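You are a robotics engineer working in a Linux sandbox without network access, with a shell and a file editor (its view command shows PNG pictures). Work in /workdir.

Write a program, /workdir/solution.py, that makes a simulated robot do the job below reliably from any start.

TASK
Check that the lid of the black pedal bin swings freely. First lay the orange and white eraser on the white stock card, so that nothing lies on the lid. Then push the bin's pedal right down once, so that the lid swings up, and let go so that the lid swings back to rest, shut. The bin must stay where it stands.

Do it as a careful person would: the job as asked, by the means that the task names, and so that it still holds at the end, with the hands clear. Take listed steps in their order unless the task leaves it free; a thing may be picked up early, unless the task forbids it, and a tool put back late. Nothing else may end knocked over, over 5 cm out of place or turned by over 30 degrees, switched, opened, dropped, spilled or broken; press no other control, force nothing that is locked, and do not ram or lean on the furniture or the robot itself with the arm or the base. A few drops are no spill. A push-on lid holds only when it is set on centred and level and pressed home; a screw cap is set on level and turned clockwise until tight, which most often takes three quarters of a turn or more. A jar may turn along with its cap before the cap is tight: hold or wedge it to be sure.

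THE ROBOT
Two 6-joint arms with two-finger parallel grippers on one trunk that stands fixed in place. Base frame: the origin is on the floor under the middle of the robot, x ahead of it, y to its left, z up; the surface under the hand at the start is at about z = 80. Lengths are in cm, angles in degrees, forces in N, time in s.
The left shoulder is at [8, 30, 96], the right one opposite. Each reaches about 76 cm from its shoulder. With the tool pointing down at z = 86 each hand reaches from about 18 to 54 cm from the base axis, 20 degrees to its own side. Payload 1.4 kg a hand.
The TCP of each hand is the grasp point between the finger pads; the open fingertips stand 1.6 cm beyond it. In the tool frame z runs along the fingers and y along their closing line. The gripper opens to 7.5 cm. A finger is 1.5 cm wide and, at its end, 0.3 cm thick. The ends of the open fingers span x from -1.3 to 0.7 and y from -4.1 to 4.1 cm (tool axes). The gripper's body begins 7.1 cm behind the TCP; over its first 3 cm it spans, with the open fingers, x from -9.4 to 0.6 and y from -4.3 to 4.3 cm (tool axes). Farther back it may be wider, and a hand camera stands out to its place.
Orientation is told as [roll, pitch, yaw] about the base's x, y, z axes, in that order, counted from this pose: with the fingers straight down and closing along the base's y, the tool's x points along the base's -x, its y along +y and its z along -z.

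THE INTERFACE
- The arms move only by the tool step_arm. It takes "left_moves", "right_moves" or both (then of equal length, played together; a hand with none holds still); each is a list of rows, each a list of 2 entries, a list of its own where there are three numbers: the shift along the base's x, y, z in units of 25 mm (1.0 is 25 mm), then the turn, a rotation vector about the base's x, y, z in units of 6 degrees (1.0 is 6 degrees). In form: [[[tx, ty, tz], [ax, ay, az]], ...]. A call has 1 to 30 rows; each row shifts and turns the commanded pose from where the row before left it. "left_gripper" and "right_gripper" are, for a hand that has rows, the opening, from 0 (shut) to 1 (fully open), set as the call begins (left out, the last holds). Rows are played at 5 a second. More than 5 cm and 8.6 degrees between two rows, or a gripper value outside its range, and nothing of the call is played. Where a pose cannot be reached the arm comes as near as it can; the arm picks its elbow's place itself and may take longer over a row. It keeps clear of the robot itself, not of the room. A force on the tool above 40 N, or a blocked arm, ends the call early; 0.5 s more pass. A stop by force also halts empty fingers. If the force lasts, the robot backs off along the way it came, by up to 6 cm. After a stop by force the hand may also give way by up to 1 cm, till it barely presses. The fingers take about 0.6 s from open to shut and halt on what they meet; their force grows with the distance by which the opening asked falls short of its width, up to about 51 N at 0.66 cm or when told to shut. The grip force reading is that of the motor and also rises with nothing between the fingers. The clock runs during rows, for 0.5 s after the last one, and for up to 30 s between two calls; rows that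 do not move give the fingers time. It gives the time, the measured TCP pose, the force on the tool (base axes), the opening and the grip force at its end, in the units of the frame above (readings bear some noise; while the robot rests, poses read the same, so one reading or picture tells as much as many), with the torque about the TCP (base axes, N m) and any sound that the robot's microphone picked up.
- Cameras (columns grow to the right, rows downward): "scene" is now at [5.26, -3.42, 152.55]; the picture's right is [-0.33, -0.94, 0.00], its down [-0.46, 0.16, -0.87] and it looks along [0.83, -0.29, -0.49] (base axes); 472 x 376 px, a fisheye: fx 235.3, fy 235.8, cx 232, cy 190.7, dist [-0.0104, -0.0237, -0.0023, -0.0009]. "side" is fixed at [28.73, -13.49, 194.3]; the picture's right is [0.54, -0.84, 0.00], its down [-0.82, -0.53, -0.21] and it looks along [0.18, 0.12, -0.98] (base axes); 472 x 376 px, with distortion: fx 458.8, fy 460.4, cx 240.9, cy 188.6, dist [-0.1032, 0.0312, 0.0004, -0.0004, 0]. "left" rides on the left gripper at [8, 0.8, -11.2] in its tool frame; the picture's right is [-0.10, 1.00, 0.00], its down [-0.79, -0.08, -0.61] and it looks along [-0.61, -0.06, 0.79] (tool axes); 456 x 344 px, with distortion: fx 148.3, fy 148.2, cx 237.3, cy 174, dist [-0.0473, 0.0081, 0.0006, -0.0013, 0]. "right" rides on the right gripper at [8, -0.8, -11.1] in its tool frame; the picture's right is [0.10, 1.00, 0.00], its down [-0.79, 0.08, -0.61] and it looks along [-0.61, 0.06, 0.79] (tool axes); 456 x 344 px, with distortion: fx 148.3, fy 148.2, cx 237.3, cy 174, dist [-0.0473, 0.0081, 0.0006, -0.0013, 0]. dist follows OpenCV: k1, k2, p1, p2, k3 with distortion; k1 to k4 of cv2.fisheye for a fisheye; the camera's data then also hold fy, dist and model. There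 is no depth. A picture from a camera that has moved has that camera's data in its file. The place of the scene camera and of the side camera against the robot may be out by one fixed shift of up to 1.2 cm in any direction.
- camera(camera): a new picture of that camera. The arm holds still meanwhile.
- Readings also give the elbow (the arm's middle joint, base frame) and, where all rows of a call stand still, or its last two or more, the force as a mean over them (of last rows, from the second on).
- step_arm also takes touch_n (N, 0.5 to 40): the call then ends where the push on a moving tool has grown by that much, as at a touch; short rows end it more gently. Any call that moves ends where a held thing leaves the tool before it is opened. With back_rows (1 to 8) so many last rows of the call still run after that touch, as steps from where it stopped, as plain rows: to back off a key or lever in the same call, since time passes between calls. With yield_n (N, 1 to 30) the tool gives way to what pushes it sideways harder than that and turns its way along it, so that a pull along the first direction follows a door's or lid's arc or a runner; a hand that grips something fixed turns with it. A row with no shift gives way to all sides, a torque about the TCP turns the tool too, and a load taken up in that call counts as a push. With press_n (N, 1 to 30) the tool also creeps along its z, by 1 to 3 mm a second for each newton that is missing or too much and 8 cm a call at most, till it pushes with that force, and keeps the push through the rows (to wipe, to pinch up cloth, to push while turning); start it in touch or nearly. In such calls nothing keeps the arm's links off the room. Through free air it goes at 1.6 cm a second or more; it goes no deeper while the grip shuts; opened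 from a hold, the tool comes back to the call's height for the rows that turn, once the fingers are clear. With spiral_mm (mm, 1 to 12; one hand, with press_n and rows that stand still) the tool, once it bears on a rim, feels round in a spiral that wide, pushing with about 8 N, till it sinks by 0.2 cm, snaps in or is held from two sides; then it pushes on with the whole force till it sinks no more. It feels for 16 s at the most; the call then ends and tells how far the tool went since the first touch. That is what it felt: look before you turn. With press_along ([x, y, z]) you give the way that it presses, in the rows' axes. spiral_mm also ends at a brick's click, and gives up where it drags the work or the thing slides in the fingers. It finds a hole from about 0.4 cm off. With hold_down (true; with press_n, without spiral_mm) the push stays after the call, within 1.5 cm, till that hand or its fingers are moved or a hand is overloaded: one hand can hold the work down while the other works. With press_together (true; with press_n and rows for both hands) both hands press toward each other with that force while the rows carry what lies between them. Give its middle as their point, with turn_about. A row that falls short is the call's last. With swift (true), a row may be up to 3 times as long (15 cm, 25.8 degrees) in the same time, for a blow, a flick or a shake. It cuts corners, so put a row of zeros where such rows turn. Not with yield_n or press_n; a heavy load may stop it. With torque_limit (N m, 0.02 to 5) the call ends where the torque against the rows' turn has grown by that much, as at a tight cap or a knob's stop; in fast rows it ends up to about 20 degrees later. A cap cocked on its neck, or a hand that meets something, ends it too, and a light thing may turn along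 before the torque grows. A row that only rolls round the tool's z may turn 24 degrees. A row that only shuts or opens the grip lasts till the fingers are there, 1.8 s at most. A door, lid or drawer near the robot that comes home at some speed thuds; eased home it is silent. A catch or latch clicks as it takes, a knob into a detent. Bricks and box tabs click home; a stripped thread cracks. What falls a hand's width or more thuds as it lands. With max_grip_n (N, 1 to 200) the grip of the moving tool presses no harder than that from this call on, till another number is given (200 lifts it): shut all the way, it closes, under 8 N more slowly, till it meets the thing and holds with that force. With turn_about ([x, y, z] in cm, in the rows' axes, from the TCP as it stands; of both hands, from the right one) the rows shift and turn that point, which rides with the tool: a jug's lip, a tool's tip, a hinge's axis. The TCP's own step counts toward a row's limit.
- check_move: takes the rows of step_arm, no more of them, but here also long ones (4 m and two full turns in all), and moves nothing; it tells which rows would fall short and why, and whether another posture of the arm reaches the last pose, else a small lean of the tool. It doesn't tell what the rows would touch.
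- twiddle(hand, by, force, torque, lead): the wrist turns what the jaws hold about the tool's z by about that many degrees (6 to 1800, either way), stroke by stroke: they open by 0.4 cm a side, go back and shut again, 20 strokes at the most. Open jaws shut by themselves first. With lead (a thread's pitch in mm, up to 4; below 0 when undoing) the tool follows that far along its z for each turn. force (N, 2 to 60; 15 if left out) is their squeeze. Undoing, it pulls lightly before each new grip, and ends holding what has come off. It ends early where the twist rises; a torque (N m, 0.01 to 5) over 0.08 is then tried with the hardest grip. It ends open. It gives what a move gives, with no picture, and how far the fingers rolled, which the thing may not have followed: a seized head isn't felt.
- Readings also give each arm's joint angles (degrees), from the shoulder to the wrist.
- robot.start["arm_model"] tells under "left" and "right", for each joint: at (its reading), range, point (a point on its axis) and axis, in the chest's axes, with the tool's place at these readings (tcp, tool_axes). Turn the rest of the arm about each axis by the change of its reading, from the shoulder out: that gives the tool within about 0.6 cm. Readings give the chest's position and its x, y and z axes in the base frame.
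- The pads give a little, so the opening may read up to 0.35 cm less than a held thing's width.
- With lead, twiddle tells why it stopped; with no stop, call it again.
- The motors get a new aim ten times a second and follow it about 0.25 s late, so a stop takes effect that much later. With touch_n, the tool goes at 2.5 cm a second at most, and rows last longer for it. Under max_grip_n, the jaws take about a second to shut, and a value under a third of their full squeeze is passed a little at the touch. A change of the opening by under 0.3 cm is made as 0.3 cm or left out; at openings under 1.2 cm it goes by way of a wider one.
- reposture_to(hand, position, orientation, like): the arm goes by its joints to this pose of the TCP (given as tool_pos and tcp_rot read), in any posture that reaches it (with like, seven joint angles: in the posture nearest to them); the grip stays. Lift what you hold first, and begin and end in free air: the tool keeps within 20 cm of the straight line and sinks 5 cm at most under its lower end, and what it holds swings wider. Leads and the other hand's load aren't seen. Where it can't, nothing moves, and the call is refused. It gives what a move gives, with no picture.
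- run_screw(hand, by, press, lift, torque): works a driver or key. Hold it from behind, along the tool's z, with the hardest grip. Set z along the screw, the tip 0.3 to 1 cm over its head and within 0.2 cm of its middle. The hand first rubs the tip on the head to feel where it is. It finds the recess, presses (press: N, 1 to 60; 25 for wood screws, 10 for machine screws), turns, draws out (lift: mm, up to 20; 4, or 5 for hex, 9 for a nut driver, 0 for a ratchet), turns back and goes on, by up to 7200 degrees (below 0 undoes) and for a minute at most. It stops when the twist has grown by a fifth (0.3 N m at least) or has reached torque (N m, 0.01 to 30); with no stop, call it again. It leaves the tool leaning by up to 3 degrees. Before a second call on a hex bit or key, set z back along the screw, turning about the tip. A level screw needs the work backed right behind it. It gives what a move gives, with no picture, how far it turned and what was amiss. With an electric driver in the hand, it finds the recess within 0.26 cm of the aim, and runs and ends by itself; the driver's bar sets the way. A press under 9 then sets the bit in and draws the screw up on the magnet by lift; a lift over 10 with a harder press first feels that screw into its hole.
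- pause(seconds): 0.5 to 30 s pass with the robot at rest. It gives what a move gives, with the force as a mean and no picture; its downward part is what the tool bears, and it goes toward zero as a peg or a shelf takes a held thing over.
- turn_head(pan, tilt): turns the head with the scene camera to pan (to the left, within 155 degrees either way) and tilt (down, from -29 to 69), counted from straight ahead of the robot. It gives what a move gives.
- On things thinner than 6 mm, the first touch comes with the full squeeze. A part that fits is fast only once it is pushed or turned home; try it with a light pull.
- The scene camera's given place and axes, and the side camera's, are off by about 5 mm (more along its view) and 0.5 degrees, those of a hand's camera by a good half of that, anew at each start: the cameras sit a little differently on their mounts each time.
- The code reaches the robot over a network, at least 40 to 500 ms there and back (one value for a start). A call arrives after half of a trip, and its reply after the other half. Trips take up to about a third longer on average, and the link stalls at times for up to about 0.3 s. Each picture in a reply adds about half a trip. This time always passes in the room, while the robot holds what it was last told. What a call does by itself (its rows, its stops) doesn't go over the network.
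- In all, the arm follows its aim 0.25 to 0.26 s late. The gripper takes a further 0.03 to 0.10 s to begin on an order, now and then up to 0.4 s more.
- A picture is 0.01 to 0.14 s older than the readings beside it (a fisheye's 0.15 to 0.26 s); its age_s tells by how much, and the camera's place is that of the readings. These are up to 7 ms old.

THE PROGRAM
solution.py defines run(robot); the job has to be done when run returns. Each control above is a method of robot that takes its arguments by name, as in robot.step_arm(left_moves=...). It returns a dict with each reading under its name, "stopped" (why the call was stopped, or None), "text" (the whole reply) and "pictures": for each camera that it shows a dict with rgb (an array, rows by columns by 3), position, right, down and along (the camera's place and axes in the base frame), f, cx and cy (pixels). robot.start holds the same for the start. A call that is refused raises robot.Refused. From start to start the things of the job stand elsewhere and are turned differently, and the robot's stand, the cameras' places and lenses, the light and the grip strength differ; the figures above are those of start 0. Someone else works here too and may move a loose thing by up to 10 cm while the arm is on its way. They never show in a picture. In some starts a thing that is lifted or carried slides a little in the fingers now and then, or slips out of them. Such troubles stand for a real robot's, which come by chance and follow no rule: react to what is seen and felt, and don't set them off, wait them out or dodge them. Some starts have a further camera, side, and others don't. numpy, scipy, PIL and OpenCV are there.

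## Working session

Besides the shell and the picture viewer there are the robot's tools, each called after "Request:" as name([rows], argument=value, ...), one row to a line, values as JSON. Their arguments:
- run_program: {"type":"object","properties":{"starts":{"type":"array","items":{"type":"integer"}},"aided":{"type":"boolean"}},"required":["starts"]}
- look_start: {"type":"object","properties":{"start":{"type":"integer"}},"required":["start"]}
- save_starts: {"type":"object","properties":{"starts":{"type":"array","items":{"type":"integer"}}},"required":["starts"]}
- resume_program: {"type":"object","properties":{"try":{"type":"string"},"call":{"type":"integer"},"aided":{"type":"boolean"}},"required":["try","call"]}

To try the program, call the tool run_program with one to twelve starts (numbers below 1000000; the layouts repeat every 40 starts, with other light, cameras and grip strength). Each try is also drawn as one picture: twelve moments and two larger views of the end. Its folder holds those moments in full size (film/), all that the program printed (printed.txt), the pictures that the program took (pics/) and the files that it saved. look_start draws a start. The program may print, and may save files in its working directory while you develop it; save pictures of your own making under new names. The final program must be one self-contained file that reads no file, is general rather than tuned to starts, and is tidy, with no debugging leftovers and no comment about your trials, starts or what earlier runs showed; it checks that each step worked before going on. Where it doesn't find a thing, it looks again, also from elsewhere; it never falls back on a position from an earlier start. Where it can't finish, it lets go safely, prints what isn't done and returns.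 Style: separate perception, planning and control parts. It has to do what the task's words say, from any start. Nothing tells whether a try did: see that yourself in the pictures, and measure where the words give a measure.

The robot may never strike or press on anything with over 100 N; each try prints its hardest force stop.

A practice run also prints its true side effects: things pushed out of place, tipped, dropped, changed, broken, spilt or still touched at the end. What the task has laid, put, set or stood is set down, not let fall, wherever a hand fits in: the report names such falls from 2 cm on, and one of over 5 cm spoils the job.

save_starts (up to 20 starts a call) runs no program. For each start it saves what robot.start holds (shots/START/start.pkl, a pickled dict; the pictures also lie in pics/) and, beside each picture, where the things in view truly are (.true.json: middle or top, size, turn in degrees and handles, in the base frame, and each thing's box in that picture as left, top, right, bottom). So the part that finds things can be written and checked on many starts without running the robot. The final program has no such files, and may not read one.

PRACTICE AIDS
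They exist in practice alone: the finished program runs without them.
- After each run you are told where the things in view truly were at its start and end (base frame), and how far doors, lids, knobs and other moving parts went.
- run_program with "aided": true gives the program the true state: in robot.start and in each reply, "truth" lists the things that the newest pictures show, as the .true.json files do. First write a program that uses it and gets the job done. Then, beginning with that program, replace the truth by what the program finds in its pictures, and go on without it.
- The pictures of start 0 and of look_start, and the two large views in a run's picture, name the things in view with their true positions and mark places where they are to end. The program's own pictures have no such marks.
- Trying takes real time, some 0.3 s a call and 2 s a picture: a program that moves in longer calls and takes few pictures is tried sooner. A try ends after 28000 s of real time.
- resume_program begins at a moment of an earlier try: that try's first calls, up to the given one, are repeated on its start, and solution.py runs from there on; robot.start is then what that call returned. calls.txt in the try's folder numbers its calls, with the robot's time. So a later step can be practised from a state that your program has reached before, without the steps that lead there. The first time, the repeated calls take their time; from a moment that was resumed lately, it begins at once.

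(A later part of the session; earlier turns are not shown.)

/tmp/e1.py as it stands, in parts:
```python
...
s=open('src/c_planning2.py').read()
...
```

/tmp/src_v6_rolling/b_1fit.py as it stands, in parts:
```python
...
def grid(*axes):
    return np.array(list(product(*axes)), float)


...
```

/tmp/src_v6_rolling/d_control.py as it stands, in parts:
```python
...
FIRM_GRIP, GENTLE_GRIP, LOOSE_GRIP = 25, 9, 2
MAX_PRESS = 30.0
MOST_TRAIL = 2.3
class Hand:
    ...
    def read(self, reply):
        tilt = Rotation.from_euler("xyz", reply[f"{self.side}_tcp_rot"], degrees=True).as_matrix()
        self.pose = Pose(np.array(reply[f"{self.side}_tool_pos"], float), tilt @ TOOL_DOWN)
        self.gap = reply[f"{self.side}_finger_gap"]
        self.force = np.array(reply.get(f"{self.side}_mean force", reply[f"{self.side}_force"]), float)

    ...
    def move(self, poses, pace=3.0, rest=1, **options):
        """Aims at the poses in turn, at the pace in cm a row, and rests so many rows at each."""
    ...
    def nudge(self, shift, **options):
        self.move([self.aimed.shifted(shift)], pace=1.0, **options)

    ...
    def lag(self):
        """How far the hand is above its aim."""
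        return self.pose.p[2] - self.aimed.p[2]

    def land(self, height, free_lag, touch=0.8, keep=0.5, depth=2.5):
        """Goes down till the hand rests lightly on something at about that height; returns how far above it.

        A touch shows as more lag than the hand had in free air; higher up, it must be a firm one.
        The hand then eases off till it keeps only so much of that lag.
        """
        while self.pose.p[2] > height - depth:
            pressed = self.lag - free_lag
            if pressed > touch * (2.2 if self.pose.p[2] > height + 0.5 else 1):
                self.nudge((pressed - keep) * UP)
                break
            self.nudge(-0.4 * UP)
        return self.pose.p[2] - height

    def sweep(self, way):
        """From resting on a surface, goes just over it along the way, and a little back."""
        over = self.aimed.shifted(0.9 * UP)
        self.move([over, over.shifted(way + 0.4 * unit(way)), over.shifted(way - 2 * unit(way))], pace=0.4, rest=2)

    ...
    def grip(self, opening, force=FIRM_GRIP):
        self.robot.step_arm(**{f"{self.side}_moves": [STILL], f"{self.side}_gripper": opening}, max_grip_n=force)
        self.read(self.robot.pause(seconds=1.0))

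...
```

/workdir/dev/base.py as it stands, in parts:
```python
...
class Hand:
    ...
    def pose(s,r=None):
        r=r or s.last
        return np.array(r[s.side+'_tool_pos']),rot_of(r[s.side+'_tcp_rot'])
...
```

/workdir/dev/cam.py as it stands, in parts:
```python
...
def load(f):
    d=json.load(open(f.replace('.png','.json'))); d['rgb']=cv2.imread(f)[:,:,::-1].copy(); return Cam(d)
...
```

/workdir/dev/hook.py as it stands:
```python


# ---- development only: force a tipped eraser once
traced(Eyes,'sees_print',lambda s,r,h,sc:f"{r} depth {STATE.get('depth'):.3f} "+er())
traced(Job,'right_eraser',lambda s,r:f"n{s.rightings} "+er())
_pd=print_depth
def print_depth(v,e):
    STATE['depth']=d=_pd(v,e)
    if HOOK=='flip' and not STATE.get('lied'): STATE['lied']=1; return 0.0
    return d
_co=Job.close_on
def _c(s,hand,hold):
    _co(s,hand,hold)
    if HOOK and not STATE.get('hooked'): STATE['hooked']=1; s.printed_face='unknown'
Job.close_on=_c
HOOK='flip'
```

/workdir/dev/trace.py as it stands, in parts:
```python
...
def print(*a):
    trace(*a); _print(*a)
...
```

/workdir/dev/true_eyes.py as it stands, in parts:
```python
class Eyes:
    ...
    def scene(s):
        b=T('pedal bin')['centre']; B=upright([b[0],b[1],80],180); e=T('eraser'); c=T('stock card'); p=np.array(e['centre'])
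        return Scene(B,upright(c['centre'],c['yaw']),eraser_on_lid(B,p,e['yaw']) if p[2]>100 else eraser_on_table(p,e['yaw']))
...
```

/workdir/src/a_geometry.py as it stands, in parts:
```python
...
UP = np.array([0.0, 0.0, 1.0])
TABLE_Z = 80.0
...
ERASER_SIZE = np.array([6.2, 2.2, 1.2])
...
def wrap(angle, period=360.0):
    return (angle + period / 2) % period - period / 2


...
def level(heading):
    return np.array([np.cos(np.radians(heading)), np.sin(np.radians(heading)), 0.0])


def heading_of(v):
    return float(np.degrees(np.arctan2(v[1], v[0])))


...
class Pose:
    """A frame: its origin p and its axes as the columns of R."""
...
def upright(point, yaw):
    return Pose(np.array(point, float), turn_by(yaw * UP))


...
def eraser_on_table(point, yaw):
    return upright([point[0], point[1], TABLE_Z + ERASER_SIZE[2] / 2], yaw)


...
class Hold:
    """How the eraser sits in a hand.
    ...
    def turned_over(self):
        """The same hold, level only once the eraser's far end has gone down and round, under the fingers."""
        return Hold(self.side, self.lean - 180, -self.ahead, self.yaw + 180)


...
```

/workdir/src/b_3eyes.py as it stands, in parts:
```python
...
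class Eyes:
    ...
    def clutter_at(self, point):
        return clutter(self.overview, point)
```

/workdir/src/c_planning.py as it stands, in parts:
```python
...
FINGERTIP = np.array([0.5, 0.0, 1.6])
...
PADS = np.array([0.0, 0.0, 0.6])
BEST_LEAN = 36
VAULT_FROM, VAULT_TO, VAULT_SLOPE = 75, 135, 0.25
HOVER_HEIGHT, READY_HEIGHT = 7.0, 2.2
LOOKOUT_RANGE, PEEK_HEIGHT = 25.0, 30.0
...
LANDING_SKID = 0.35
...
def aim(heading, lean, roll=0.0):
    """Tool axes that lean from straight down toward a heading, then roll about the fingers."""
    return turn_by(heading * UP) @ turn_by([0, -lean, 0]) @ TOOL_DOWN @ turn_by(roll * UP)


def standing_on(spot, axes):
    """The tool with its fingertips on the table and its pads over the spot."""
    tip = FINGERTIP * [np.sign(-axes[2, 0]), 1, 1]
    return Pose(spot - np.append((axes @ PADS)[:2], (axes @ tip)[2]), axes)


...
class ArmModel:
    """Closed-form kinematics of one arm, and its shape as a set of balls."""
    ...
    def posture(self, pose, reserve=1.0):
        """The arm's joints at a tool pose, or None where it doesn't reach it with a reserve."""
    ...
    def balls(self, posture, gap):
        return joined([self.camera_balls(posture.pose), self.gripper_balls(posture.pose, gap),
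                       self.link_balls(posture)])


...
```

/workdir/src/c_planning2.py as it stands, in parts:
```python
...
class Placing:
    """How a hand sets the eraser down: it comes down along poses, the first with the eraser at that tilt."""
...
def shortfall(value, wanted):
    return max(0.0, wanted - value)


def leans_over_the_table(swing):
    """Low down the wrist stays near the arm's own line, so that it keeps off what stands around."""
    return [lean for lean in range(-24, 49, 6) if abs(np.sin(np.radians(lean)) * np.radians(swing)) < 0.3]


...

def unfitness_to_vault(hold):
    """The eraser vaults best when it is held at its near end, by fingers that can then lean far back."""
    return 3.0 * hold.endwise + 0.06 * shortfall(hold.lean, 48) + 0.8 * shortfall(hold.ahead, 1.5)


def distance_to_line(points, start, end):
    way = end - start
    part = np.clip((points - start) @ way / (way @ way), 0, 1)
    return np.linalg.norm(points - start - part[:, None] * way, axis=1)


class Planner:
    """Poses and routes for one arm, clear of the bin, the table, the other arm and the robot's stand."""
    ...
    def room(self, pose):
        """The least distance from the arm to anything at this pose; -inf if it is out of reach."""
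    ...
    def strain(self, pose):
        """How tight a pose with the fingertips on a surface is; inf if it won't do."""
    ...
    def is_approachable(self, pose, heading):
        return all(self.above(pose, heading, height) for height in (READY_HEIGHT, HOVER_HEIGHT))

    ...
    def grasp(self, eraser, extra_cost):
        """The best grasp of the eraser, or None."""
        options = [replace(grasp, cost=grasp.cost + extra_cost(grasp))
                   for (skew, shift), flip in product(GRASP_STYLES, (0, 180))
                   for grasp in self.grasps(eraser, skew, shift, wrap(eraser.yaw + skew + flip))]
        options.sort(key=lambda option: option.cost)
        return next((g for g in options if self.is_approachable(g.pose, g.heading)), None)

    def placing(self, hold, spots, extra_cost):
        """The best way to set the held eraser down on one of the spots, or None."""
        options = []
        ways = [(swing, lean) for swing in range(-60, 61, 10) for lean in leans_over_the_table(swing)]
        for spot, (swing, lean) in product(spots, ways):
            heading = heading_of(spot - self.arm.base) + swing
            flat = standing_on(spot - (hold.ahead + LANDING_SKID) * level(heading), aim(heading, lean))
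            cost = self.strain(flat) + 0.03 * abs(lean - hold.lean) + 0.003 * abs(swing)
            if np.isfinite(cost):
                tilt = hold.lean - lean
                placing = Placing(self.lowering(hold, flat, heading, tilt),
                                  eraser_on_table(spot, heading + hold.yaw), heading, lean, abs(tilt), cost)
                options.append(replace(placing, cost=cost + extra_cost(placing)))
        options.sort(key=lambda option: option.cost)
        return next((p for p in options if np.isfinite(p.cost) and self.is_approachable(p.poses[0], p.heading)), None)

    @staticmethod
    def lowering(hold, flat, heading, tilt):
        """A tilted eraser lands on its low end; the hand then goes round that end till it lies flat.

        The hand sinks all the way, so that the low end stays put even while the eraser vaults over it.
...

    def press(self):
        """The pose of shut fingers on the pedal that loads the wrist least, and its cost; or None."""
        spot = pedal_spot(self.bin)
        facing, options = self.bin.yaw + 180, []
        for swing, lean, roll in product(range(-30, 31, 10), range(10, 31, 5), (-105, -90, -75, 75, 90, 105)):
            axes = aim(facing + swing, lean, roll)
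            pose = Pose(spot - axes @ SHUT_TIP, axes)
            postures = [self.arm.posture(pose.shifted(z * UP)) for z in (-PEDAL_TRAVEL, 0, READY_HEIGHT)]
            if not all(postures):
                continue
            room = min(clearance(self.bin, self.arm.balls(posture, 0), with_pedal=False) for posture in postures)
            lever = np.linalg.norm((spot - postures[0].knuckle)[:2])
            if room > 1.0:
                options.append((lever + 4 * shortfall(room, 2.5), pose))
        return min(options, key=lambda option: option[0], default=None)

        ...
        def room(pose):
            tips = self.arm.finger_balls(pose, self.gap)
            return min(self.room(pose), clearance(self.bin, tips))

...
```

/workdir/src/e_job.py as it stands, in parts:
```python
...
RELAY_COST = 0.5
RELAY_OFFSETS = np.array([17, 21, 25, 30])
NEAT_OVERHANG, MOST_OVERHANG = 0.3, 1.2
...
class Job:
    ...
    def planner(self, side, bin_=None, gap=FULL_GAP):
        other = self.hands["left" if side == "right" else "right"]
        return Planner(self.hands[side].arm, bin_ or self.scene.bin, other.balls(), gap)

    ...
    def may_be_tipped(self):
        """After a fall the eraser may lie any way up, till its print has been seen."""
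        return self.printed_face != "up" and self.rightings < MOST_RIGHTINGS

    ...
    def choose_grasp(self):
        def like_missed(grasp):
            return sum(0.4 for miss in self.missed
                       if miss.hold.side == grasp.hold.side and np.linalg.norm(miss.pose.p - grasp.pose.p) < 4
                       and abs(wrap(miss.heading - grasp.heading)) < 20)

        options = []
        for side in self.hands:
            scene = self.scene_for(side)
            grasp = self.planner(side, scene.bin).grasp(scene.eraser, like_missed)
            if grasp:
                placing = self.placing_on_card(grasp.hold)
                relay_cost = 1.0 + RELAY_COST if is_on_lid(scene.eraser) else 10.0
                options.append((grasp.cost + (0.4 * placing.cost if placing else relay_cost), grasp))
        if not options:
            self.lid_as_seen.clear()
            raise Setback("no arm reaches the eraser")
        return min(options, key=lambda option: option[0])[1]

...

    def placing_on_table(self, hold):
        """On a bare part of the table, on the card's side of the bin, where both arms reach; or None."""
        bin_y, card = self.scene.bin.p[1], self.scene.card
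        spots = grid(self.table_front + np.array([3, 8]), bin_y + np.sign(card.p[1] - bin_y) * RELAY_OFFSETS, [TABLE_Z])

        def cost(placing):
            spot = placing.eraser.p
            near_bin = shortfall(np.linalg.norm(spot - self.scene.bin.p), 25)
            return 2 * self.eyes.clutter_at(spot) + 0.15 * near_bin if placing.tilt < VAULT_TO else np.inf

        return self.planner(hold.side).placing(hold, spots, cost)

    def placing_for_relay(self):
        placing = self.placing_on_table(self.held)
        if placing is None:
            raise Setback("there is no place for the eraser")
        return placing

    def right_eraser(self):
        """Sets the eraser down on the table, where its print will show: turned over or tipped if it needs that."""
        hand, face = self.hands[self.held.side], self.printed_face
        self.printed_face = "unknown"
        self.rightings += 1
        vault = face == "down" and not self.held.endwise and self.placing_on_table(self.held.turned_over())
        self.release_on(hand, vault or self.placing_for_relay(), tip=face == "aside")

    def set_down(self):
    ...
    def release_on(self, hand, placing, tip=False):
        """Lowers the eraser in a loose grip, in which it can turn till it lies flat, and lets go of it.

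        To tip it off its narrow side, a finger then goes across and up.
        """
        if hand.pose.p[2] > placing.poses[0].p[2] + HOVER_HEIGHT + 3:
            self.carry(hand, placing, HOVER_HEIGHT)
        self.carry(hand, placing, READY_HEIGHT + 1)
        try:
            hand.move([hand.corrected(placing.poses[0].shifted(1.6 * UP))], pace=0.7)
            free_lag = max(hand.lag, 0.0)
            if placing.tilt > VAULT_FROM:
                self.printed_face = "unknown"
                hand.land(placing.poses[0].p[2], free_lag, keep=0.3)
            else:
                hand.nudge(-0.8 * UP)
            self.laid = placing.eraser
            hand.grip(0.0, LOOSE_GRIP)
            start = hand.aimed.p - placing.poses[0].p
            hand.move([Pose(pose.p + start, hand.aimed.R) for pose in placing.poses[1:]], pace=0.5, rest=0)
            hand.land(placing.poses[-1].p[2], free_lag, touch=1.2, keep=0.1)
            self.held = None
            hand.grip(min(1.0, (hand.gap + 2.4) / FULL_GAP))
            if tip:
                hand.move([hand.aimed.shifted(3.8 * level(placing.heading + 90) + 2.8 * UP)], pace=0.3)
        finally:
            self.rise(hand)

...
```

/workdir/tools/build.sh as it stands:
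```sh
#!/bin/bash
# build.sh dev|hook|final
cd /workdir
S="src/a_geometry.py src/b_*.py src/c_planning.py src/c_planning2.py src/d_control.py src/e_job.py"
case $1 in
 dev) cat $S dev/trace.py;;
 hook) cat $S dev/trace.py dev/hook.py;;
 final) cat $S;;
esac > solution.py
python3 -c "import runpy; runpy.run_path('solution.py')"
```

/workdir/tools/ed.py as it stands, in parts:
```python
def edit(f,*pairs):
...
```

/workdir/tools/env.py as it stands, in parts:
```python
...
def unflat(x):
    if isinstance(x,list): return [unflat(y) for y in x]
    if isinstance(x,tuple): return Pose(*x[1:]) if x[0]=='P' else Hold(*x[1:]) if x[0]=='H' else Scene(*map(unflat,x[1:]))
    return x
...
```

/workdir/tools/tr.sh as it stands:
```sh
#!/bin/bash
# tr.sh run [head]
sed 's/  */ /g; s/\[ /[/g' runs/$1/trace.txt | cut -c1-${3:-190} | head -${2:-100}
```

```bash
cd /workdir && cat > /tmp/e2.py <<'EOF'
exec(open('tools/ed.py').read())
edit('src/c_planning.py',
'VAULT_FROM, VAULT_TO, VAULT_SLOPE = 75, 135, 0.25\n','ON_END, MOST_TILT, TOPPLING_SLOPE = 75, 100, 0.25\n')
edit('src/c_planning2.py',
'''    return [lean for lean in range(-24, 49, 6) if abs(np.sin(np.radians(lean)) * np.radians(swing)) < 0.3]
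''','''    return [lean for lean in range(0, 49, 6) if np.sin(np.radians(lean)) * np.radians(abs(swing)) < 0.3]


def ways_down(hold):
    """How a hand may head, off the arm's own line, and lean as the eraser lands and once it lies flat.

    To turn the eraser over, the hand first stands it on end, and it leans back that far only across that line.
    """
    if hold.lean < -90:
        return list(product(range(-90, 91, 15), hold.lean + np.array([90, 96]), [0]))
    return [(swing, lean, lean) for swing in range(-60, 61, 10) for lean in leans_over_the_table(swing)]
''',
('def unfitness_to_vault','def distance_to_line('),
'''def unfitness_to_turn_over(hold):
    """The eraser is turned over best when it is held by its near end, with the fingers leaning far forward."""
    return 3.0 * hold.endwise + 0.06 * shortfall(hold.lean, 48) + 0.8 * shortfall(hold.ahead, 1.5)


''',
('    def placing(self','    def press(self)'),
'''    def placing(self, hold, spots, extra_cost):
        """The best way to set the held eraser down on one of the spots, or None."""
        options = []
        for spot, (swing, first_lean, lean) in product(spots, ways_down(hold)):
            heading, tilt = heading_of(spot - self.arm.base) + swing, hold.lean - first_lean
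            pads = spot - (hold.ahead + LANDING_SKID) * level(heading)
            flat = pads - np.append((aim(heading, lean) @ PADS)[:2], (aim(heading, lean) @ FINGERTIP)[2])
            shifts = lowering(hold, heading, tilt)
            poses = [Pose(flat + shift, aim(heading, now))
                     for shift, now in zip(shifts, np.linspace(first_lean, lean, len(shifts)))]
            cost = self.strain(poses[-1]) + 0.03 * abs(tilt) + 0.003 * abs(swing)
            if first_lean != lean:
                cost += self.strain(poses[0]) if self.room(poses[0]) > 1.5 else np.inf
            if np.isfinite(cost):
                placing = Placing(poses, eraser_on_table(spot, heading + hold.yaw), heading, lean, abs(tilt), cost)
                options.append(replace(placing, cost=cost + extra_cost(placing)))
        options.sort(key=lambda option: option.cost)
        return next((p for p in options if np.isfinite(p.cost) and self.is_approachable(p.poses[0], p.heading)), None)

''',
'def distance_to_line(','''def lowering(hold, heading, tilt):
    """A tilted eraser lands on its low end, and the hand goes round that end till it lies flat: its way there.

    The hand sinks all along, which keeps an eraser that stands on end from skidding.
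    """
    low_side, angles = np.sign(tilt), np.radians(np.linspace(min(abs(tilt), MOST_TILT), 0, 5))
    lever = max(0.0, ERASER_SIZE[int(hold.endwise)] / 2 + low_side * hold.ahead)
    offsets, heights = lever * (1 - np.cos(angles)), lever * np.sin(angles)
    heights = np.minimum(heights, heights[0] - TOPPLING_SLOPE * (offsets[0] - offsets))
    return np.outer(low_side * offsets, level(heading)) + np.outer(heights, UP)


def distance_to_line(''')
edit('src/d_control.py',
('    def land(','    def sweep('),
'''    def land(self, height, free_lag, touch=0.8, keep=0.5, depth=2.5):
        """Goes down till the hand rests lightly on something at about that height; returns how far above it.

        A touch shows as more lag than the hand had in free air; higher up, it must be a firm one. Where the arm is
        stiff, the force shows it sooner. The hand then eases off till it keeps only so much of that lag.
        """
        free_force = self.force[2]
        while self.pose.p[2] > height - depth:
            pressed, is_high = self.lag - free_lag, self.pose.p[2] > height + 0.5
            if pressed > touch * (2.2 if is_high else 1) or (pressed > 0.7 and self.force[2] > free_force + HARD_TOUCH):
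                self.nudge((pressed - keep) * UP)
                break
            self.nudge(-0.4 * UP)
        return self.pose.p[2] - height

''','MAX_PRESS = 30.0','HARD_TOUCH, MAX_PRESS = 9.0, 30.0')
edit('src/e_job.py',
'unfitness_to_vault','unfitness_to_turn_over',
'[17, 21, 25, 30]','[17, 21, 25, 30, 35]',
'''                options.append((grasp.cost + (0.4 * placing.cost if placing else relay_cost), grasp))
''','''                cost = grasp.cost + (0.4 * placing.cost if placing else relay_cost)
                far_side = self.card_side() * self.hands[side].arm.base[1] < 0
                options.append((cost + 3.0 * (far_side and self.may_be_tipped()), grasp))
''',
('    def placing_on_table','    def placing_for_relay'),
'''    def card_side(self):
        return np.sign(self.scene.card.p[1] - self.scene.bin.p[1])

    def placing_on_table(self, hold):
        """On a bare part of the table, on the card's side of the bin; or None."""
        def cost(placing):
            spot = placing.eraser.p
            from_bin, from_card = (np.linalg.norm(spot - thing.p) for thing in (self.scene.bin, self.scene.card))
            return 2 * self.eyes.clutter_at(spot) + 0.15 * shortfall(from_bin, 25) + 0.5 * shortfall(from_card, 13)

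        sideways = self.scene.bin.p[1] + self.card_side() * RELAY_OFFSETS
        return self.planner(hold.side).placing(hold, grid(self.table_front + np.array([3, 8]), sideways, [TABLE_Z]), cost)

''',
'''        vault = face == "down" and not self.held.endwise and self.placing_on_table(self.held.turned_over())
        self.release_on(hand, vault or self.placing_for_relay(), tip=face == "aside")
''','''        placing = face == "down" and not self.held.endwise and self.placing_on_table(self.held.turned_over())
        self.release_on(hand, placing or self.placing_for_relay(), tip=face == "aside")
''',
('            if placing.tilt > VAULT_FROM:','            hand.land(placing.poses[-1]'),
'''            if placing.tilt > ON_END:
                hand.land(placing.poses[0].p[2], free_lag, keep=0.3)
            else:
                hand.nudge(-0.8 * UP)
                self.laid = placing.eraser
            hand.grip(0.0, LOOSE_GRIP)
            first, aimed = placing.poses[0], hand.aimed
            hand.move([Pose(pose.p - first.p + aimed.p, pose.R @ first.R.T @ aimed.R) for pose in placing.poses[1:]],
                      pace=0.5, rest=0)
''')
EOF
python3 /tmp/e2.py && tools/build.sh hook && sed -n '/def release_on/,/Working the pedal/p' src/e_job.py
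cat > tools/q6.py <<'EOF'
exec(open('tools/env.py').read())
st=pickle.load(open(sorted(glob.glob('shots/*/start.pkl'))[0],'rb'))
arms={s:ArmModel(st,s) for s in('left','right')}
for bx,by in ((50,-15),(55,-10),(60,-5),(60,-15)):
  B=upright([bx,by,80],180)
  for s,o in(('left','right'),('right','left')):
    ob=arms[o].balls(arms[o].posture(arms[o].rest),7.5); P=Planner(arms[s],B,ob); row=''
    for lean in (30,36,42,48):
        t=time.time(); p=P.placing(Hold(s,lean,1.4,0).turned_over(),grid(bx-20+np.array([3,8]),by+np.array([17,21,25,30,35]),[80]),lambda p:0)
        row+=f" | {lean}: "+(f"{p.eraser.p[:2]} sw{wrap(p.heading-heading_of(p.eraser.p-arms[s].base)):.0f} t{p.tilt} c{p.cost:.1f} r{P.room(p.poses[0]):.1f}" if p else '-')
    print(bx,by,s[0],row,f'{time.time()-t:.1f}s')
EOF
python3 tools/q6.py
```

```text
    def release_on(self, hand, placing, tip=False):
        """Lowers the eraser in a loose grip, in which it can turn till it lies flat, and lets go of it.

        To tip it off its narrow side, a finger then goes across and up.
        """
        if hand.pose.p[2] > placing.poses[0].p[2] + HOVER_HEIGHT + 3:
            self.carry(hand, placing, HOVER_HEIGHT)
        self.carry(hand, placing, READY_HEIGHT + 1)
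        try:
            hand.move([hand.corrected(placing.poses[0].shifted(1.6 * UP))], pace=0.7)
            free_lag = max(hand.lag, 0.0)
            if placing.tilt > ON_END:
                hand.land(placing.poses[0].p[2], free_lag, keep=0.3)
            else:
                hand.nudge(-0.8 * UP)
                self.laid = placing.eraser
            hand.grip(0.0, LOOSE_GRIP)
            first, aimed = placing.poses[0], hand.aimed
            hand.move([Pose(pose.p - first.p + aimed.p, pose.R @ first.R.T @ aimed.R) for pose in placing.poses[1:]],
                      pace=0.5, rest=0)
            hand.land(placing.poses[-1].p[2], free_lag, touch=1.2, keep=0.1)
            self.held = None
            hand.grip(min(1.0, (hand.gap + 2.4) / FULL_GAP))
            if tip:
                hand.move([hand.aimed.shifted(3.8 * level(placing.heading + 90) + 2.8 * UP)], pace=0.3)
        finally:
            self.rise(hand)

    # ---- Working the pedal
50 -15 l  | 30: [33. 20.] sw-75 t96 c3.1 r2.0 | 36: [33. 20.] sw-75 t90 c2.9 r2.0 | 42: [33. 15.] sw-75 t90 c2.9 r3.1 | 48: [33. 20.] sw60 t90 c2.9 r4.2 0.4s
50 -15 r  | 30: [33.  2.] sw90 t96 c3.1 r2.0 | 36: [33.  2.] sw90 t90 c3.0 r2.0 | 42: [33.  2.] sw90 t90 c3.0 r3.1 | 48: [33.  2.] sw90 t90 c3.0 r4.2 0.2s
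55 -10 l  | 30: [38.  7.] sw90 t96 c3.1 r2.0 | 36: [38.  7.] sw90 t90 c3.0 r2.0 | 42: [38. 25.] sw-75 t90 c2.9 r3.1 | 48: [38. 15.] sw75 t90 c2.9 r4.2 0.4s
55 -10 r  | 30: - | 36: [38.  7.] sw90 t96 c4.4 r3.1 | 42: [38.  7.] sw90 t96 c4.1 r4.2 | 48: [38.  7.] sw90 t96 c3.9 r5.3 0.1s
60 -5 l  | 30: [43. 12.] sw90 t96 c3.1 r2.0 | 36: [43. 12.] sw90 t90 c3.0 r2.0 | 42: [43. 12.] sw90 t90 c3.0 r3.1 | 48: [43. 30.] sw75 t90 c3.0 r4.2 0.4s
60 -5 r  | 30: - | 36: - | 42: - | 48: - 0.1s
60 -15 l  | 30: [43. 10.] sw-90 t96 c3.1 r2.0 | 36: [43. 10.] sw-90 t90 c3.0 r2.0 | 42: [43.  6.] sw-90 t90 c3.0 r3.1 | 48: [43.  2.] sw90 t90 c3.0 r4.2 0.3s
60 -15 r  | 30: - | 36: [43.  2.] sw90 t96 c4.4 r3.1 | 42: [43.  2.] sw90 t96 c4.1 r4.2 | 48: [43.  2.] sw90 t96 c3.9 r5.3 0.1s
```

```bash
cd /workdir && cat > /tmp/e3.py <<'EOF'
exec(open('tools/ed.py').read())
edit('src/c_planning2.py',
'product(range(-90, 91, 15), hold.lean','product((-90, -75, 75, 90), hold.lean',
'''                cost += self.strain(poses[0]) if self.room(poses[0]) > 1.5 else np.inf
''','''                is_clear = self.room(poses[0]) > 1.5 and level(heading) @ (spot - self.bin.p) > 0
                cost += self.strain(poses[0]) if is_clear else np.inf
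''')
edit('src/e_job.py',
'if hand.pose.p[2] > placing.poses[0].p[2] + HOVER_HEIGHT + 3:','if np.linalg.norm(hand.pose.p - placing.poses[0].p) > HOVER_HEIGHT + 3:')
EOF
python3 /tmp/e3.py && tools/build.sh hook && python3 tools/q6.py
```

```text
50 -15 l  | 30: [33. 20.] sw75 t96 c3.1 r2.0 | 36: [33. 20.] sw75 t90 c2.9 r2.0 | 42: [33. 15.] sw75 t90 c2.9 r3.1 | 48: [33. 10.] sw75 t90 c2.9 r4.2 0.1s
50 -15 r  | 30: [33.  2.] sw90 t96 c3.1 r2.0 | 36: [33.  2.] sw90 t90 c3.0 r2.0 | 42: [33.  2.] sw90 t90 c3.0 r3.1 | 48: [33.  2.] sw90 t90 c3.0 r4.2 0.1s
55 -10 l  | 30: [38.  7.] sw90 t96 c3.1 r2.0 | 36: [38.  7.] sw90 t90 c3.0 r2.0 | 42: [38. 25.] sw75 t90 c2.9 r3.1 | 48: [38. 15.] sw75 t90 c2.9 r4.2 0.1s
55 -10 r  | 30: - | 36: [38.  7.] sw90 t96 c4.4 r3.1 | 42: [38.  7.] sw90 t96 c4.1 r4.2 | 48: [38.  7.] sw90 t96 c3.9 r5.3 0.0s
60 -5 l  | 30: [43. 12.] sw90 t96 c3.1 r2.0 | 36: [43. 12.] sw90 t90 c3.0 r2.0 | 42: [43. 12.] sw90 t90 c3.0 r3.1 | 48: [43. 30.] sw75 t90 c3.0 r4.2 0.2s
60 -5 r  | 30: - | 36: - | 42: - | 48: - 0.0s
60 -15 l  | 30: [43. 10.] sw90 t96 c3.1 r2.0 | 36: [43. 10.] sw90 t90 c3.0 r2.0 | 42: [43.  6.] sw90 t90 c3.0 r3.1 | 48: [43.  2.] sw90 t90 c3.0 r4.2 0.1s
60 -15 r  | 30: - | 36: [43.  2.] sw90 t96 c4.4 r3.1 | 42: [43.  2.] sw90 t96 c4.1 r4.2 | 48: [43.  2.] sw90 t96 c3.9 r5.3 0.0s
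```

Request:
run_program(starts=[0,2,7], aided=true)

```text
start 0: the program ran to its end; ended at 294 s after 162 calls; force stops 0; side effects: none; picture: runs/034_start0/film.png
truly, at the start (base frame, cm): eraser middle [58.0, -8.6, 119.4], turned 155.0 degrees; stock card middle [57.1, 16.0, 80.0], turned -111.0 degrees; pedal middle [46.5, -10.0, 83.9], turned to -0.0 degrees (shut 0.0, open 6.0); pedal bin middle [60.0, -10.0, 97.2], turned -90.0 degrees; sponge middle [68.0, 33.0, 81.6]; rubber stamp middle [68.0, -38.0, 83.9], turned -90.0 degrees; spray bottle middle [67.5, 48.0, 93.5], turned -70.0 degrees; ink pad middle [77.0, -29.0, 80.8], turned -90.0 degrees; spray bottle trigger middle [66.2, 51.4, 102.5], turned to -0.0 degrees (shut 0.0, open 20.0); pedal bin lid middle [59.9, -10.0, 116.3], turned to -0.0 degrees (shut 0.0, open 94.0)
truly, at the end (base frame, cm): eraser middle [56.6, 15.5, 80.7], turned 25.0 degrees; stock card middle [57.0, 16.2, 80.0], turned -111.0 degrees; pedal middle [46.5, -10.0, 83.9], turned to -0.0 degrees (shut 0.0, open 6.0); spray bottle trigger middle [66.2, 51.4, 102.5], turned to -0.0 degrees (shut 0.0, open 20.0); spray bottle middle [67.5, 48.0, 93.5], turned -70.0 degrees; rubber stamp middle [68.0, -38.0, 83.9], turned -90.0 degrees; sponge middle [68.0, 33.0, 81.6]; pedal bin middle [60.0, -10.0, 97.2], turned -90.0 degrees; pedal bin lid middle [59.9, -10.0, 116.3], turned to -0.0 degrees (shut 0.0, open 94.0)
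truly, parts that move: pedal turns from 0 (shut) to 6 (open) degrees: -0 at the start, -0 to 6.5 on the way, -0 at the end; spray bottle trigger turns from 0 (shut) to 20 (open) degrees: -0 at the start, -0 to -0 on the way, -0 at the end; pedal bin lid turns from 0 (shut) to 94 (open) degrees: -0 at the start, -0 to 29.1 on the way, -0 at the end
Done: the eraser lies on the card, and the lid swung up and fell shut again.

start 2: the program ran to its end; ended at 289 s after 162 calls; force stops 0; side effects: none; picture: runs/034_start2/film.png
truly, at the start (base frame, cm): eraser middle [51.7, -17.8, 119.4], turned 1.0 degrees; stock card middle [32.7, 2.3, 80.0], turned -180.0 degrees; pedal middle [36.5, -15.0, 83.9], turned to -0.0 degrees (shut 0.0, open 6.0); sponge middle [58.0, 28.0, 81.6]; spray bottle middle [57.5, 43.0, 93.5], turned -70.0 degrees; pedal bin middle [50.0, -15.0, 97.2], turned -90.0 degrees; spray bottle trigger middle [56.2, 46.4, 102.5], turned to -0.0 degrees (shut 0.0, open 20.0); ink pad middle [67.0, -34.0, 80.8], turned -90.0 degrees; microfibre cloth middle [76.2, 32.7, 81.9], its own corners [[80.3, 43.1, 80.3], [85.8, 30.3, 80.3], [68.9, 25.5, 80.3], [76.5, 38.3, 84.5]], 32% lying open; pedal bin lid middle [49.9, -15.0, 116.3], turned to -0.0 degrees (shut 0.0, open 94.0); price card middle [75.3, 10.0, 84.4], turned -90.0 degrees
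truly, at the end (base frame, cm): eraser middle [33.8, 1.2, 80.7], turned -16.0 degrees; stock card middle [32.7, 2.3, 80.0], turned -180.0 degrees; pedal middle [36.5, -15.0, 83.9], turned to -0.0 degrees (shut 0.0, open 6.0); spray bottle trigger middle [56.2, 46.4, 102.5], turned to -0.0 degrees (shut 0.0, open 20.0); spray bottle middle [57.5, 43.0, 93.5], turned -70.0 degrees; rubber stamp middle [58.0, -43.0, 83.9], turned -90.0 degrees; pedal bin middle [50.0, -15.0, 97.2], turned -90.0 degrees; pedal bin lid middle [49.9, -15.0, 116.3], turned to -0.0 degrees (shut 0.0, open 94.0); sponge middle [58.0, 28.0, 81.6]; ink pad middle [67.0, -34.0, 80.8], turned -90.0 degrees
truly, parts that move: pedal turns from 0 (shut) to 6 (open) degrees: -0 at the start, -0 to 6.5 on the way, -0 at the end; spray bottle trigger turns from 0 (shut) to 20 (open) degrees: -0 at the start, -0 to -0 on the way, -0 at the end; pedal bin lid turns from 0 (shut) to 94 (open) degrees: -0 at the start, -0 to 68.2 on the way, -0 at the end
Done: the eraser lies on the card, and the lid swung up and fell shut again.

start 7: the program ran to its end; ended at 312 s after 198 calls; force stops 0; side effects: none; picture: runs/034_start7/film.png
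truly, at the start (base frame, cm): eraser middle [57.8, -13.4, 119.4], turned 99.0 degrees; stock card middle [44.4, 4.0, 80.0], turned -26.0 degrees; pedal middle [41.5, -15.0, 83.9], turned to -0.0 degrees (shut 0.0, open 6.0); sponge middle [63.0, 28.0, 81.6]; spray bottle middle [62.5, 43.0, 93.5], turned -70.0 degrees; pedal bin middle [55.0, -15.0, 97.2], turned -90.0 degrees; spray bottle trigger middle [61.2, 46.4, 102.5], turned to -0.0 degrees (shut 0.0, open 20.0); rubber stamp middle [63.0, -43.0, 83.9], turned -90.0 degrees; pedal bin lid middle [54.9, -15.0, 116.3], turned to -0.0 degrees (shut 0.0, open 94.0); ink pad middle [72.0, -34.0, 80.8], turned -90.0 degrees; microfibre cloth middle [81.2, 32.7, 81.9], its own corners [[85.3, 43.1, 80.3], [90.8, 30.3, 80.3], [73.9, 25.5, 80.3], [81.5, 38.3, 84.5]], 32% lying open
truly, at the end (base frame, cm): eraser middle [45.0, 3.8, 80.7], turned 145.0 degrees; stock card middle [44.6, 4.0, 80.0], turned -26.0 degrees; pedal middle [41.5, -15.0, 83.9], turned to -0.0 degrees (shut 0.0, open 6.0); spray bottle trigger middle [61.2, 46.4, 102.5], turned to -0.0 degrees (shut 0.0, open 20.0); spray bottle middle [62.5, 43.0, 93.5], turned -70.0 degrees; pedal bin middle [55.0, -15.0, 97.2], turned -90.0 degrees; rubber stamp middle [63.0, -43.0, 83.9], turned -90.0 degrees; pedal bin lid middle [54.9, -15.0, 116.3], turned to -0.0 degrees (shut 0.0, open 94.0); sponge middle [63.0, 28.0, 81.6]; ink pad middle [72.0, -34.0, 80.8], turned -90.0 degrees
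truly, parts that move: pedal turns from 0 (shut) to 6 (open) degrees: -0 at the start, -0 to 6.5 on the way, -0 at the end; spray bottle trigger turns from 0 (shut) to 20 (open) degrees: -0 at the start, -0 to -0 on the way, -0 at the end; pedal bin lid turns from 0 (shut) to 94 (open) degrees: -0 at the start, -0 to 45.9 on the way, -0 at the end
Trying again: the left arm doesn't reach the eraser.
Done: the eraser lies on the card, and the lid swung up and fell shut again.
```

```bash
cd /workdir && cat > tools/tr2.sh <<'EOF'
#!/bin/bash
# the table part of a trace, in short
for r in "$@"; do echo == $r; tools/tr.sh $r 400 200 | grep -E 'choose|sees_print|release_on|straddle|Trying|Not done|!!.*stop|grip \(0.0, [29]\)' | sed 's/C\[.*//; s/release_on/rel/; s/choose_grasp/choose/; s/straddle_eraser/strad/; s/stopped in row.*): the/:/' | cut -c1-120 | awk -v n=${SKIP:-3} 'NR>n'; done
EOF
chmod +x tools/tr2.sh; tools/tr2.sh 034_start0 034_start2 034_start7;  python3 - <<'EOF'
exec(open('tools/env.py').read())
for run in ('034_start0','034_start2'):
  print(run); n=0
  for m in pickle.load(open(f'runs/{run}/moves.pkl','rb')):
    if 'right_eraser' in m['fn'] and m['t']>110 and 'nudge' not in m['fn'] or ('release_on' in m['fn'] and 'rise' in m['fn'] and 110<m['t']<170):
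        A,P=unflat(m['aim']),unflat(m['pose']); print(round(m['t'],1),m['fn'][-3:],A.p,P.p,round(np.degrees(np.arccos(-P.R[2,2]))),m['force'].round(),m['gap'],m['er']['centre'],m['er']['tilt'],m['er']['yaw'])
EOF
```

```text
== 034_start0
 65.4 grip (0.0, 2) gap 2.18 E[43.0, 19.8, 84.0] y166.0 t44
 83.3 rel h-15 l42 tilt47 c1.7 [42.7 19.9 80.6] E[43.1, 19.7, 80.6] y165.0 t0 
 86.2 choose left c0.0 h-13 l36 a-0.6 W [43.2 19.7 81.6] skew -0
 93.3 sees_print False depth 0.274 E[43.1, 19.7, 80.6] y165.0 t0
 105.7 strad left c1.2 h-16 l42 a1.4 W [41.8 20. 81. ]
 112.6 grip (0.0, 9) gap 2.13 E[43.2, 19.3, 80.6] y165.0 t0
 141.5 grip (0.0, 2) gap 2.16 E[40.2, 6.4, 83.1] y-151.0 t88
 159.5 rel h63 l0 tilt90 c3.4 [42.7 10.9 80.6] E[43.1, 11.1, 80.6] y-117.0 t0 
 162.7 choose left c0.8 h-112 l6 a-1.2 W [42.7 9.9 81.6] skew 0
 171.7 sees_print True depth 0.193 E[43.1, 11.1, 80.6] y-117.0 t0
 186.1 strad left c0.8 h-108 l12 a-1.1 W [42.6 9.8 81.3]
 192.7 grip (0.0, 9) gap 2.18 E[42.4, 11.3, 80.6] y-108.0 t0
 214.1 grip (0.0, 2) gap 2.18 E[56.3, 15.5, 81.9] y25.0 t17
 228.9 rel h25 l24 tilt14 c1.2 [56.9 15.9 80.6] E[56.6, 15.5, 80.7] y25.0 t0 
== 034_start2
 64.9 grip (0.0, 2) gap 2.16 E[32.3, 15.0, 82.9] y58.0 t18
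 81.1 rel h58 l42 tilt23 c1.2 [33.3 14.4 80.6] E[32.8, 15.9, 80.6] y59.0 t0 
 86.3 choose left c0.8 h59 l6 a-1.2 W [34.8 16.2 81.6] skew 0
 93.7 sees_print False depth 0.242 E[32.8, 15.9, 80.6] y59.0 t0
 107.2 strad left c4.6 h57 l6 a0.7 W [32.3 14.8 81.5]
 114.1 grip (0.0, 9) gap 2.16 E[33.7, 15.4, 80.6] y58.0 t0
 132.6 grip (0.0, 2) gap 2.19 E[32.8, 20.0, 81.3] y-20.0 t0
 146.9 rel h-21 l6 tilt0 c1.0 [33.3 19.4 80.6] E[33.0, 20.0, 80.6] y-20.0 t0 
 149.5 choose left c0.1 h-18 l30 a-0.7 W [34.7 19.3 81.6] skew 0
 156.5 sees_print True depth 0.296 E[33.0, 20.0, 80.6] y-20.0 t0
 172.0 strad left c0.1 h-22 l30 a-0.7 W [33.8 19.1 82. ]
 178.4 grip (0.0, 9) gap 2.14 E[33.1, 20.3, 80.6] y-21.0 t0
 196.4 grip (0.0, 2) gap 2.16 E[31.9, 2.4, 84.9] y-19.0 t53
 214.4 rel h-17 l24 tilt61 c2.0 [32.7 1. 80.6] E[33.8, 1.2, 80.7] y-16.0 t0 
== 034_start7
 44.4 strad right c5.6 h61 l83 a2.0 W SWEEP [56. -16. 121.4]
 57.3 choose right c4.2 h-27 l80 a-0.1 L [56. -11.6 120.8] skew 90
 83.1 strad right c4.8 h-27 l83 a0.5 L [55.9 -10.9 120.6]
 86.4 grip (0.0, 9) gap 6.16 E[57.2, -11.5, 119.3] y63.0 t4
 107.0 grip (0.0, 2) gap 6.19 E[39.6, 19.6, 81.2] y146.0 t45
 118.9 rel h57 l42 tilt41 c1.4 [38.8 21.3 80.6] E[39.7, 19.9, 80.6] y146.0 t0 
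 124.6 choose left c0.1 h-32 l36 a-0.6 W [40.3 21.4 81.6] skew 0
 130.9 sees_print False depth 0.166 E[39.7, 19.9, 80.6] y146.0 t0
 140.8 strad left c1.3 h-32 l42 a1.4 W [39.7 19.6 81.4]
 147.2 grip (0.0, 9) gap 2.16 E[39.8, 20.1, 80.6] y149.0 t0
 173.6 grip (0.0, 2) gap 2.16 E[31.6, 12.9, 84.2] y-42.0 t90
 190.3 rel h49 l0 tilt90 c3.5 [33.8 16.3 80.6] E[32.2, 14.0, 80.6] y-128.0 t0 
 192.9 choose left c0.7 h50 l12 a-1.1 W [33. 16.3 81.7] skew 0
 199.5 sees_print True depth 0.312 E[32.2, 14.0, 80.6] y-128.0 t0
 209.2 strad left c0.9 h51 l6 a-1.2 W [33. 14.5 81.5]
 215.1 grip (0.0, 9) gap 2.18 E[32.7, 13.5, 80.6] y-127.0 t0
 233.2 grip (0.0, 2) gap 2.18 E[43.8, 4.5, 83.4] y146.0 t32
 246.2 rel h-35 l30 tilt44 c1.4 [44.8 3.1 80.6] E[45.0, 3.8, 80.7] y145.0 t0 
034_start0
123.8 ['carry', 'travel', 'move'] [41.1   7.84 93.1 ] [41.22  7.79 93.11] 47 [ 1. -1.  1.] 2.09 [40.4, 6.7, 91.2] 85 -143.0
125.2 ['carry', 'travel', 'move'] [41.1   7.84 89.3 ] [41.26  7.86 89.49] 47 [-0.  0.  1.] 2.09 [40.5, 6.8, 87.6] 85 -142.0
126.8 ['right_eraser', 'release_on', 'move'] [40.94  7.82 87.51] [41.06  7.78 87.59] 48 [ 0. -0.  2.] 2.09 [40.2, 6.7, 85.7] 87 -135.0
152.6 ['right_eraser', 'release_on', 'move'] [43.01 11.81 80.11] [43.13 11.26 81.64] 4 [0. 1. 8.] 2.2 [43.1, 11.1, 80.6] 1 -117.0
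159.5 ['release_on', 'rise', 'move'] [43.92 10.97 88.81] [43.62 11.12 87.8 ] 4 [-0.  0. -2.] 4.6 [43.1, 11.1, 80.6] 0 -117.0
034_start2
126.9 ['carry', 'travel', 'move'] [32.25 19.8  84.84] [32.07 19.68 84.93] 6 [ 0. -0.  2.] 2.14 [32.5, 19.9, 83.9] 0 -20.0
128.6 ['right_eraser', 'release_on', 'move'] [32.42 19.93 83.16] [32.43 19.67 83.44] 6 [-1. -1.  2.] 2.14 [32.9, 19.9, 82.4] 0 -20.0
134.3 ['right_eraser', 'release_on', 'move'] [32.42 19.93 82.36] [32.28 19.79 82.39] 6 [-1. -0.  1.] 2.19 [32.8, 20.0, 81.3] 0 -20.0
146.9 ['release_on', 'rise', 'move'] [32.22 18.97 88.72] [31.83 19.   88.17] 6 [-0.  0. -4.] 4.58 [33.0, 20.0, 80.6] 0 -20.0
```

```bash
cd /workdir && cat > /tmp/e4.py <<'EOF'
exec(open('tools/ed.py').read())
edit('src/c_planning2.py',
'hold.lean + np.array([90, 96]), [0]))','hold.lean + np.array([84, 90, 96]), [-24]))',
('            pads = spot - (hold.ahead','            cost = self.strain(poses[-1])'),
'''            flat = standing_on(spot - (hold.ahead + LANDING_SKID) * level(heading), aim(heading, lean))
            shifts = lowering(hold, heading, tilt)
            leans = np.interp(shifts[:, 2], [0, shifts[0, 2]], [lean, first_lean])
            poses = [Pose(flat.p + shift, aim(heading, now)) for shift, now in zip(shifts, leans)]
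''',
'self.strain(poses[-1])','self.strain(flat)')
edit('dev/hook.py',"if HOOK=='flip' and not STATE.get('lied'): STATE['lied']=1; return 0.0","if HOOK=='flip' and not STATE.get('lied'): return 0.0",
"HOOK='flip'\n","""_ro=Job.release_on
def _r(s,hand,placing,**k):
    if placing.lean<0: STATE['lied']=1
    _ro(s,hand,placing,**k)
Job.release_on=_r
Job.work_pedal=Job.check_end=lambda s:None
HOOK='flip'
""")
EOF
python3 /tmp/e4.py && tools/build.sh hook && python3 tools/q6.py; grep -n "def standing_on" -A5 src/c_planning.py
```

```text
50 -15 l  | 30: [33. 20.] sw75 t96 c3.1 r2.0 | 36: [33. 20.] sw75 t90 c2.9 r2.1 | 42: [33.  2.] sw-90 t84 c2.8 r2.0 | 48: [33. 15.] sw75 t84 c2.7 r3.1 0.3s
50 -15 r  | 30: [33.  2.] sw90 t96 c3.1 r2.0 | 36: [33.  2.] sw90 t90 c3.0 r2.1 | 42: [33.  2.] sw90 t84 c2.8 r2.0 | 48: [33.  2.] sw90 t84 c2.8 r3.1 0.2s
55 -10 l  | 30: [38.  7.] sw90 t96 c3.1 r2.0 | 36: [38.  7.] sw90 t90 c3.0 r2.1 | 42: [38.  7.] sw90 t84 c2.8 r2.0 | 48: [38. 25.] sw75 t84 c2.8 r3.1 0.3s
55 -10 r  | 30: - | 36: [38.  7.] sw90 t96 c5.0 r3.1 | 42: [38.  7.] sw90 t96 c4.7 r4.2 | 48: [38.  7.] sw90 t96 c4.4 r5.3 0.1s
60 -5 l  | 30: [43. 12.] sw90 t96 c3.1 r2.0 | 36: [43. 12.] sw90 t90 c3.0 r2.1 | 42: [43. 12.] sw90 t84 c2.8 r2.0 | 48: [43. 12.] sw90 t84 c2.8 r3.1 0.2s
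60 -5 r  | 30: - | 36: - | 42: - | 48: - 0.0s
60 -15 l  | 30: [43. 10.] sw90 t96 c3.1 r2.0 | 36: [43. 10.] sw90 t90 c3.0 r2.1 | 42: [43. 10.] sw90 t84 c2.8 r2.0 | 48: [43.  6.] sw90 t84 c2.8 r3.1 0.2s
60 -15 r  | 30: - | 36: [43.  2.] sw90 t96 c5.0 r3.1 | 42: [43.  2.] sw90 t96 c4.7 r4.2 | 48: [43.  2.] sw90 t96 c4.4 r5.3 0.1s
35:def standing_on(spot, axes):
36-    """The tool with its fingertips on the table and its pads over the spot."""
37-    tip = FINGERTIP * [np.sign(-axes[2, 0]), 1, 1]
38-    return Pose(spot - np.append((axes @ PADS)[:2], (axes @ tip)[2]), axes)
39-
40-
```

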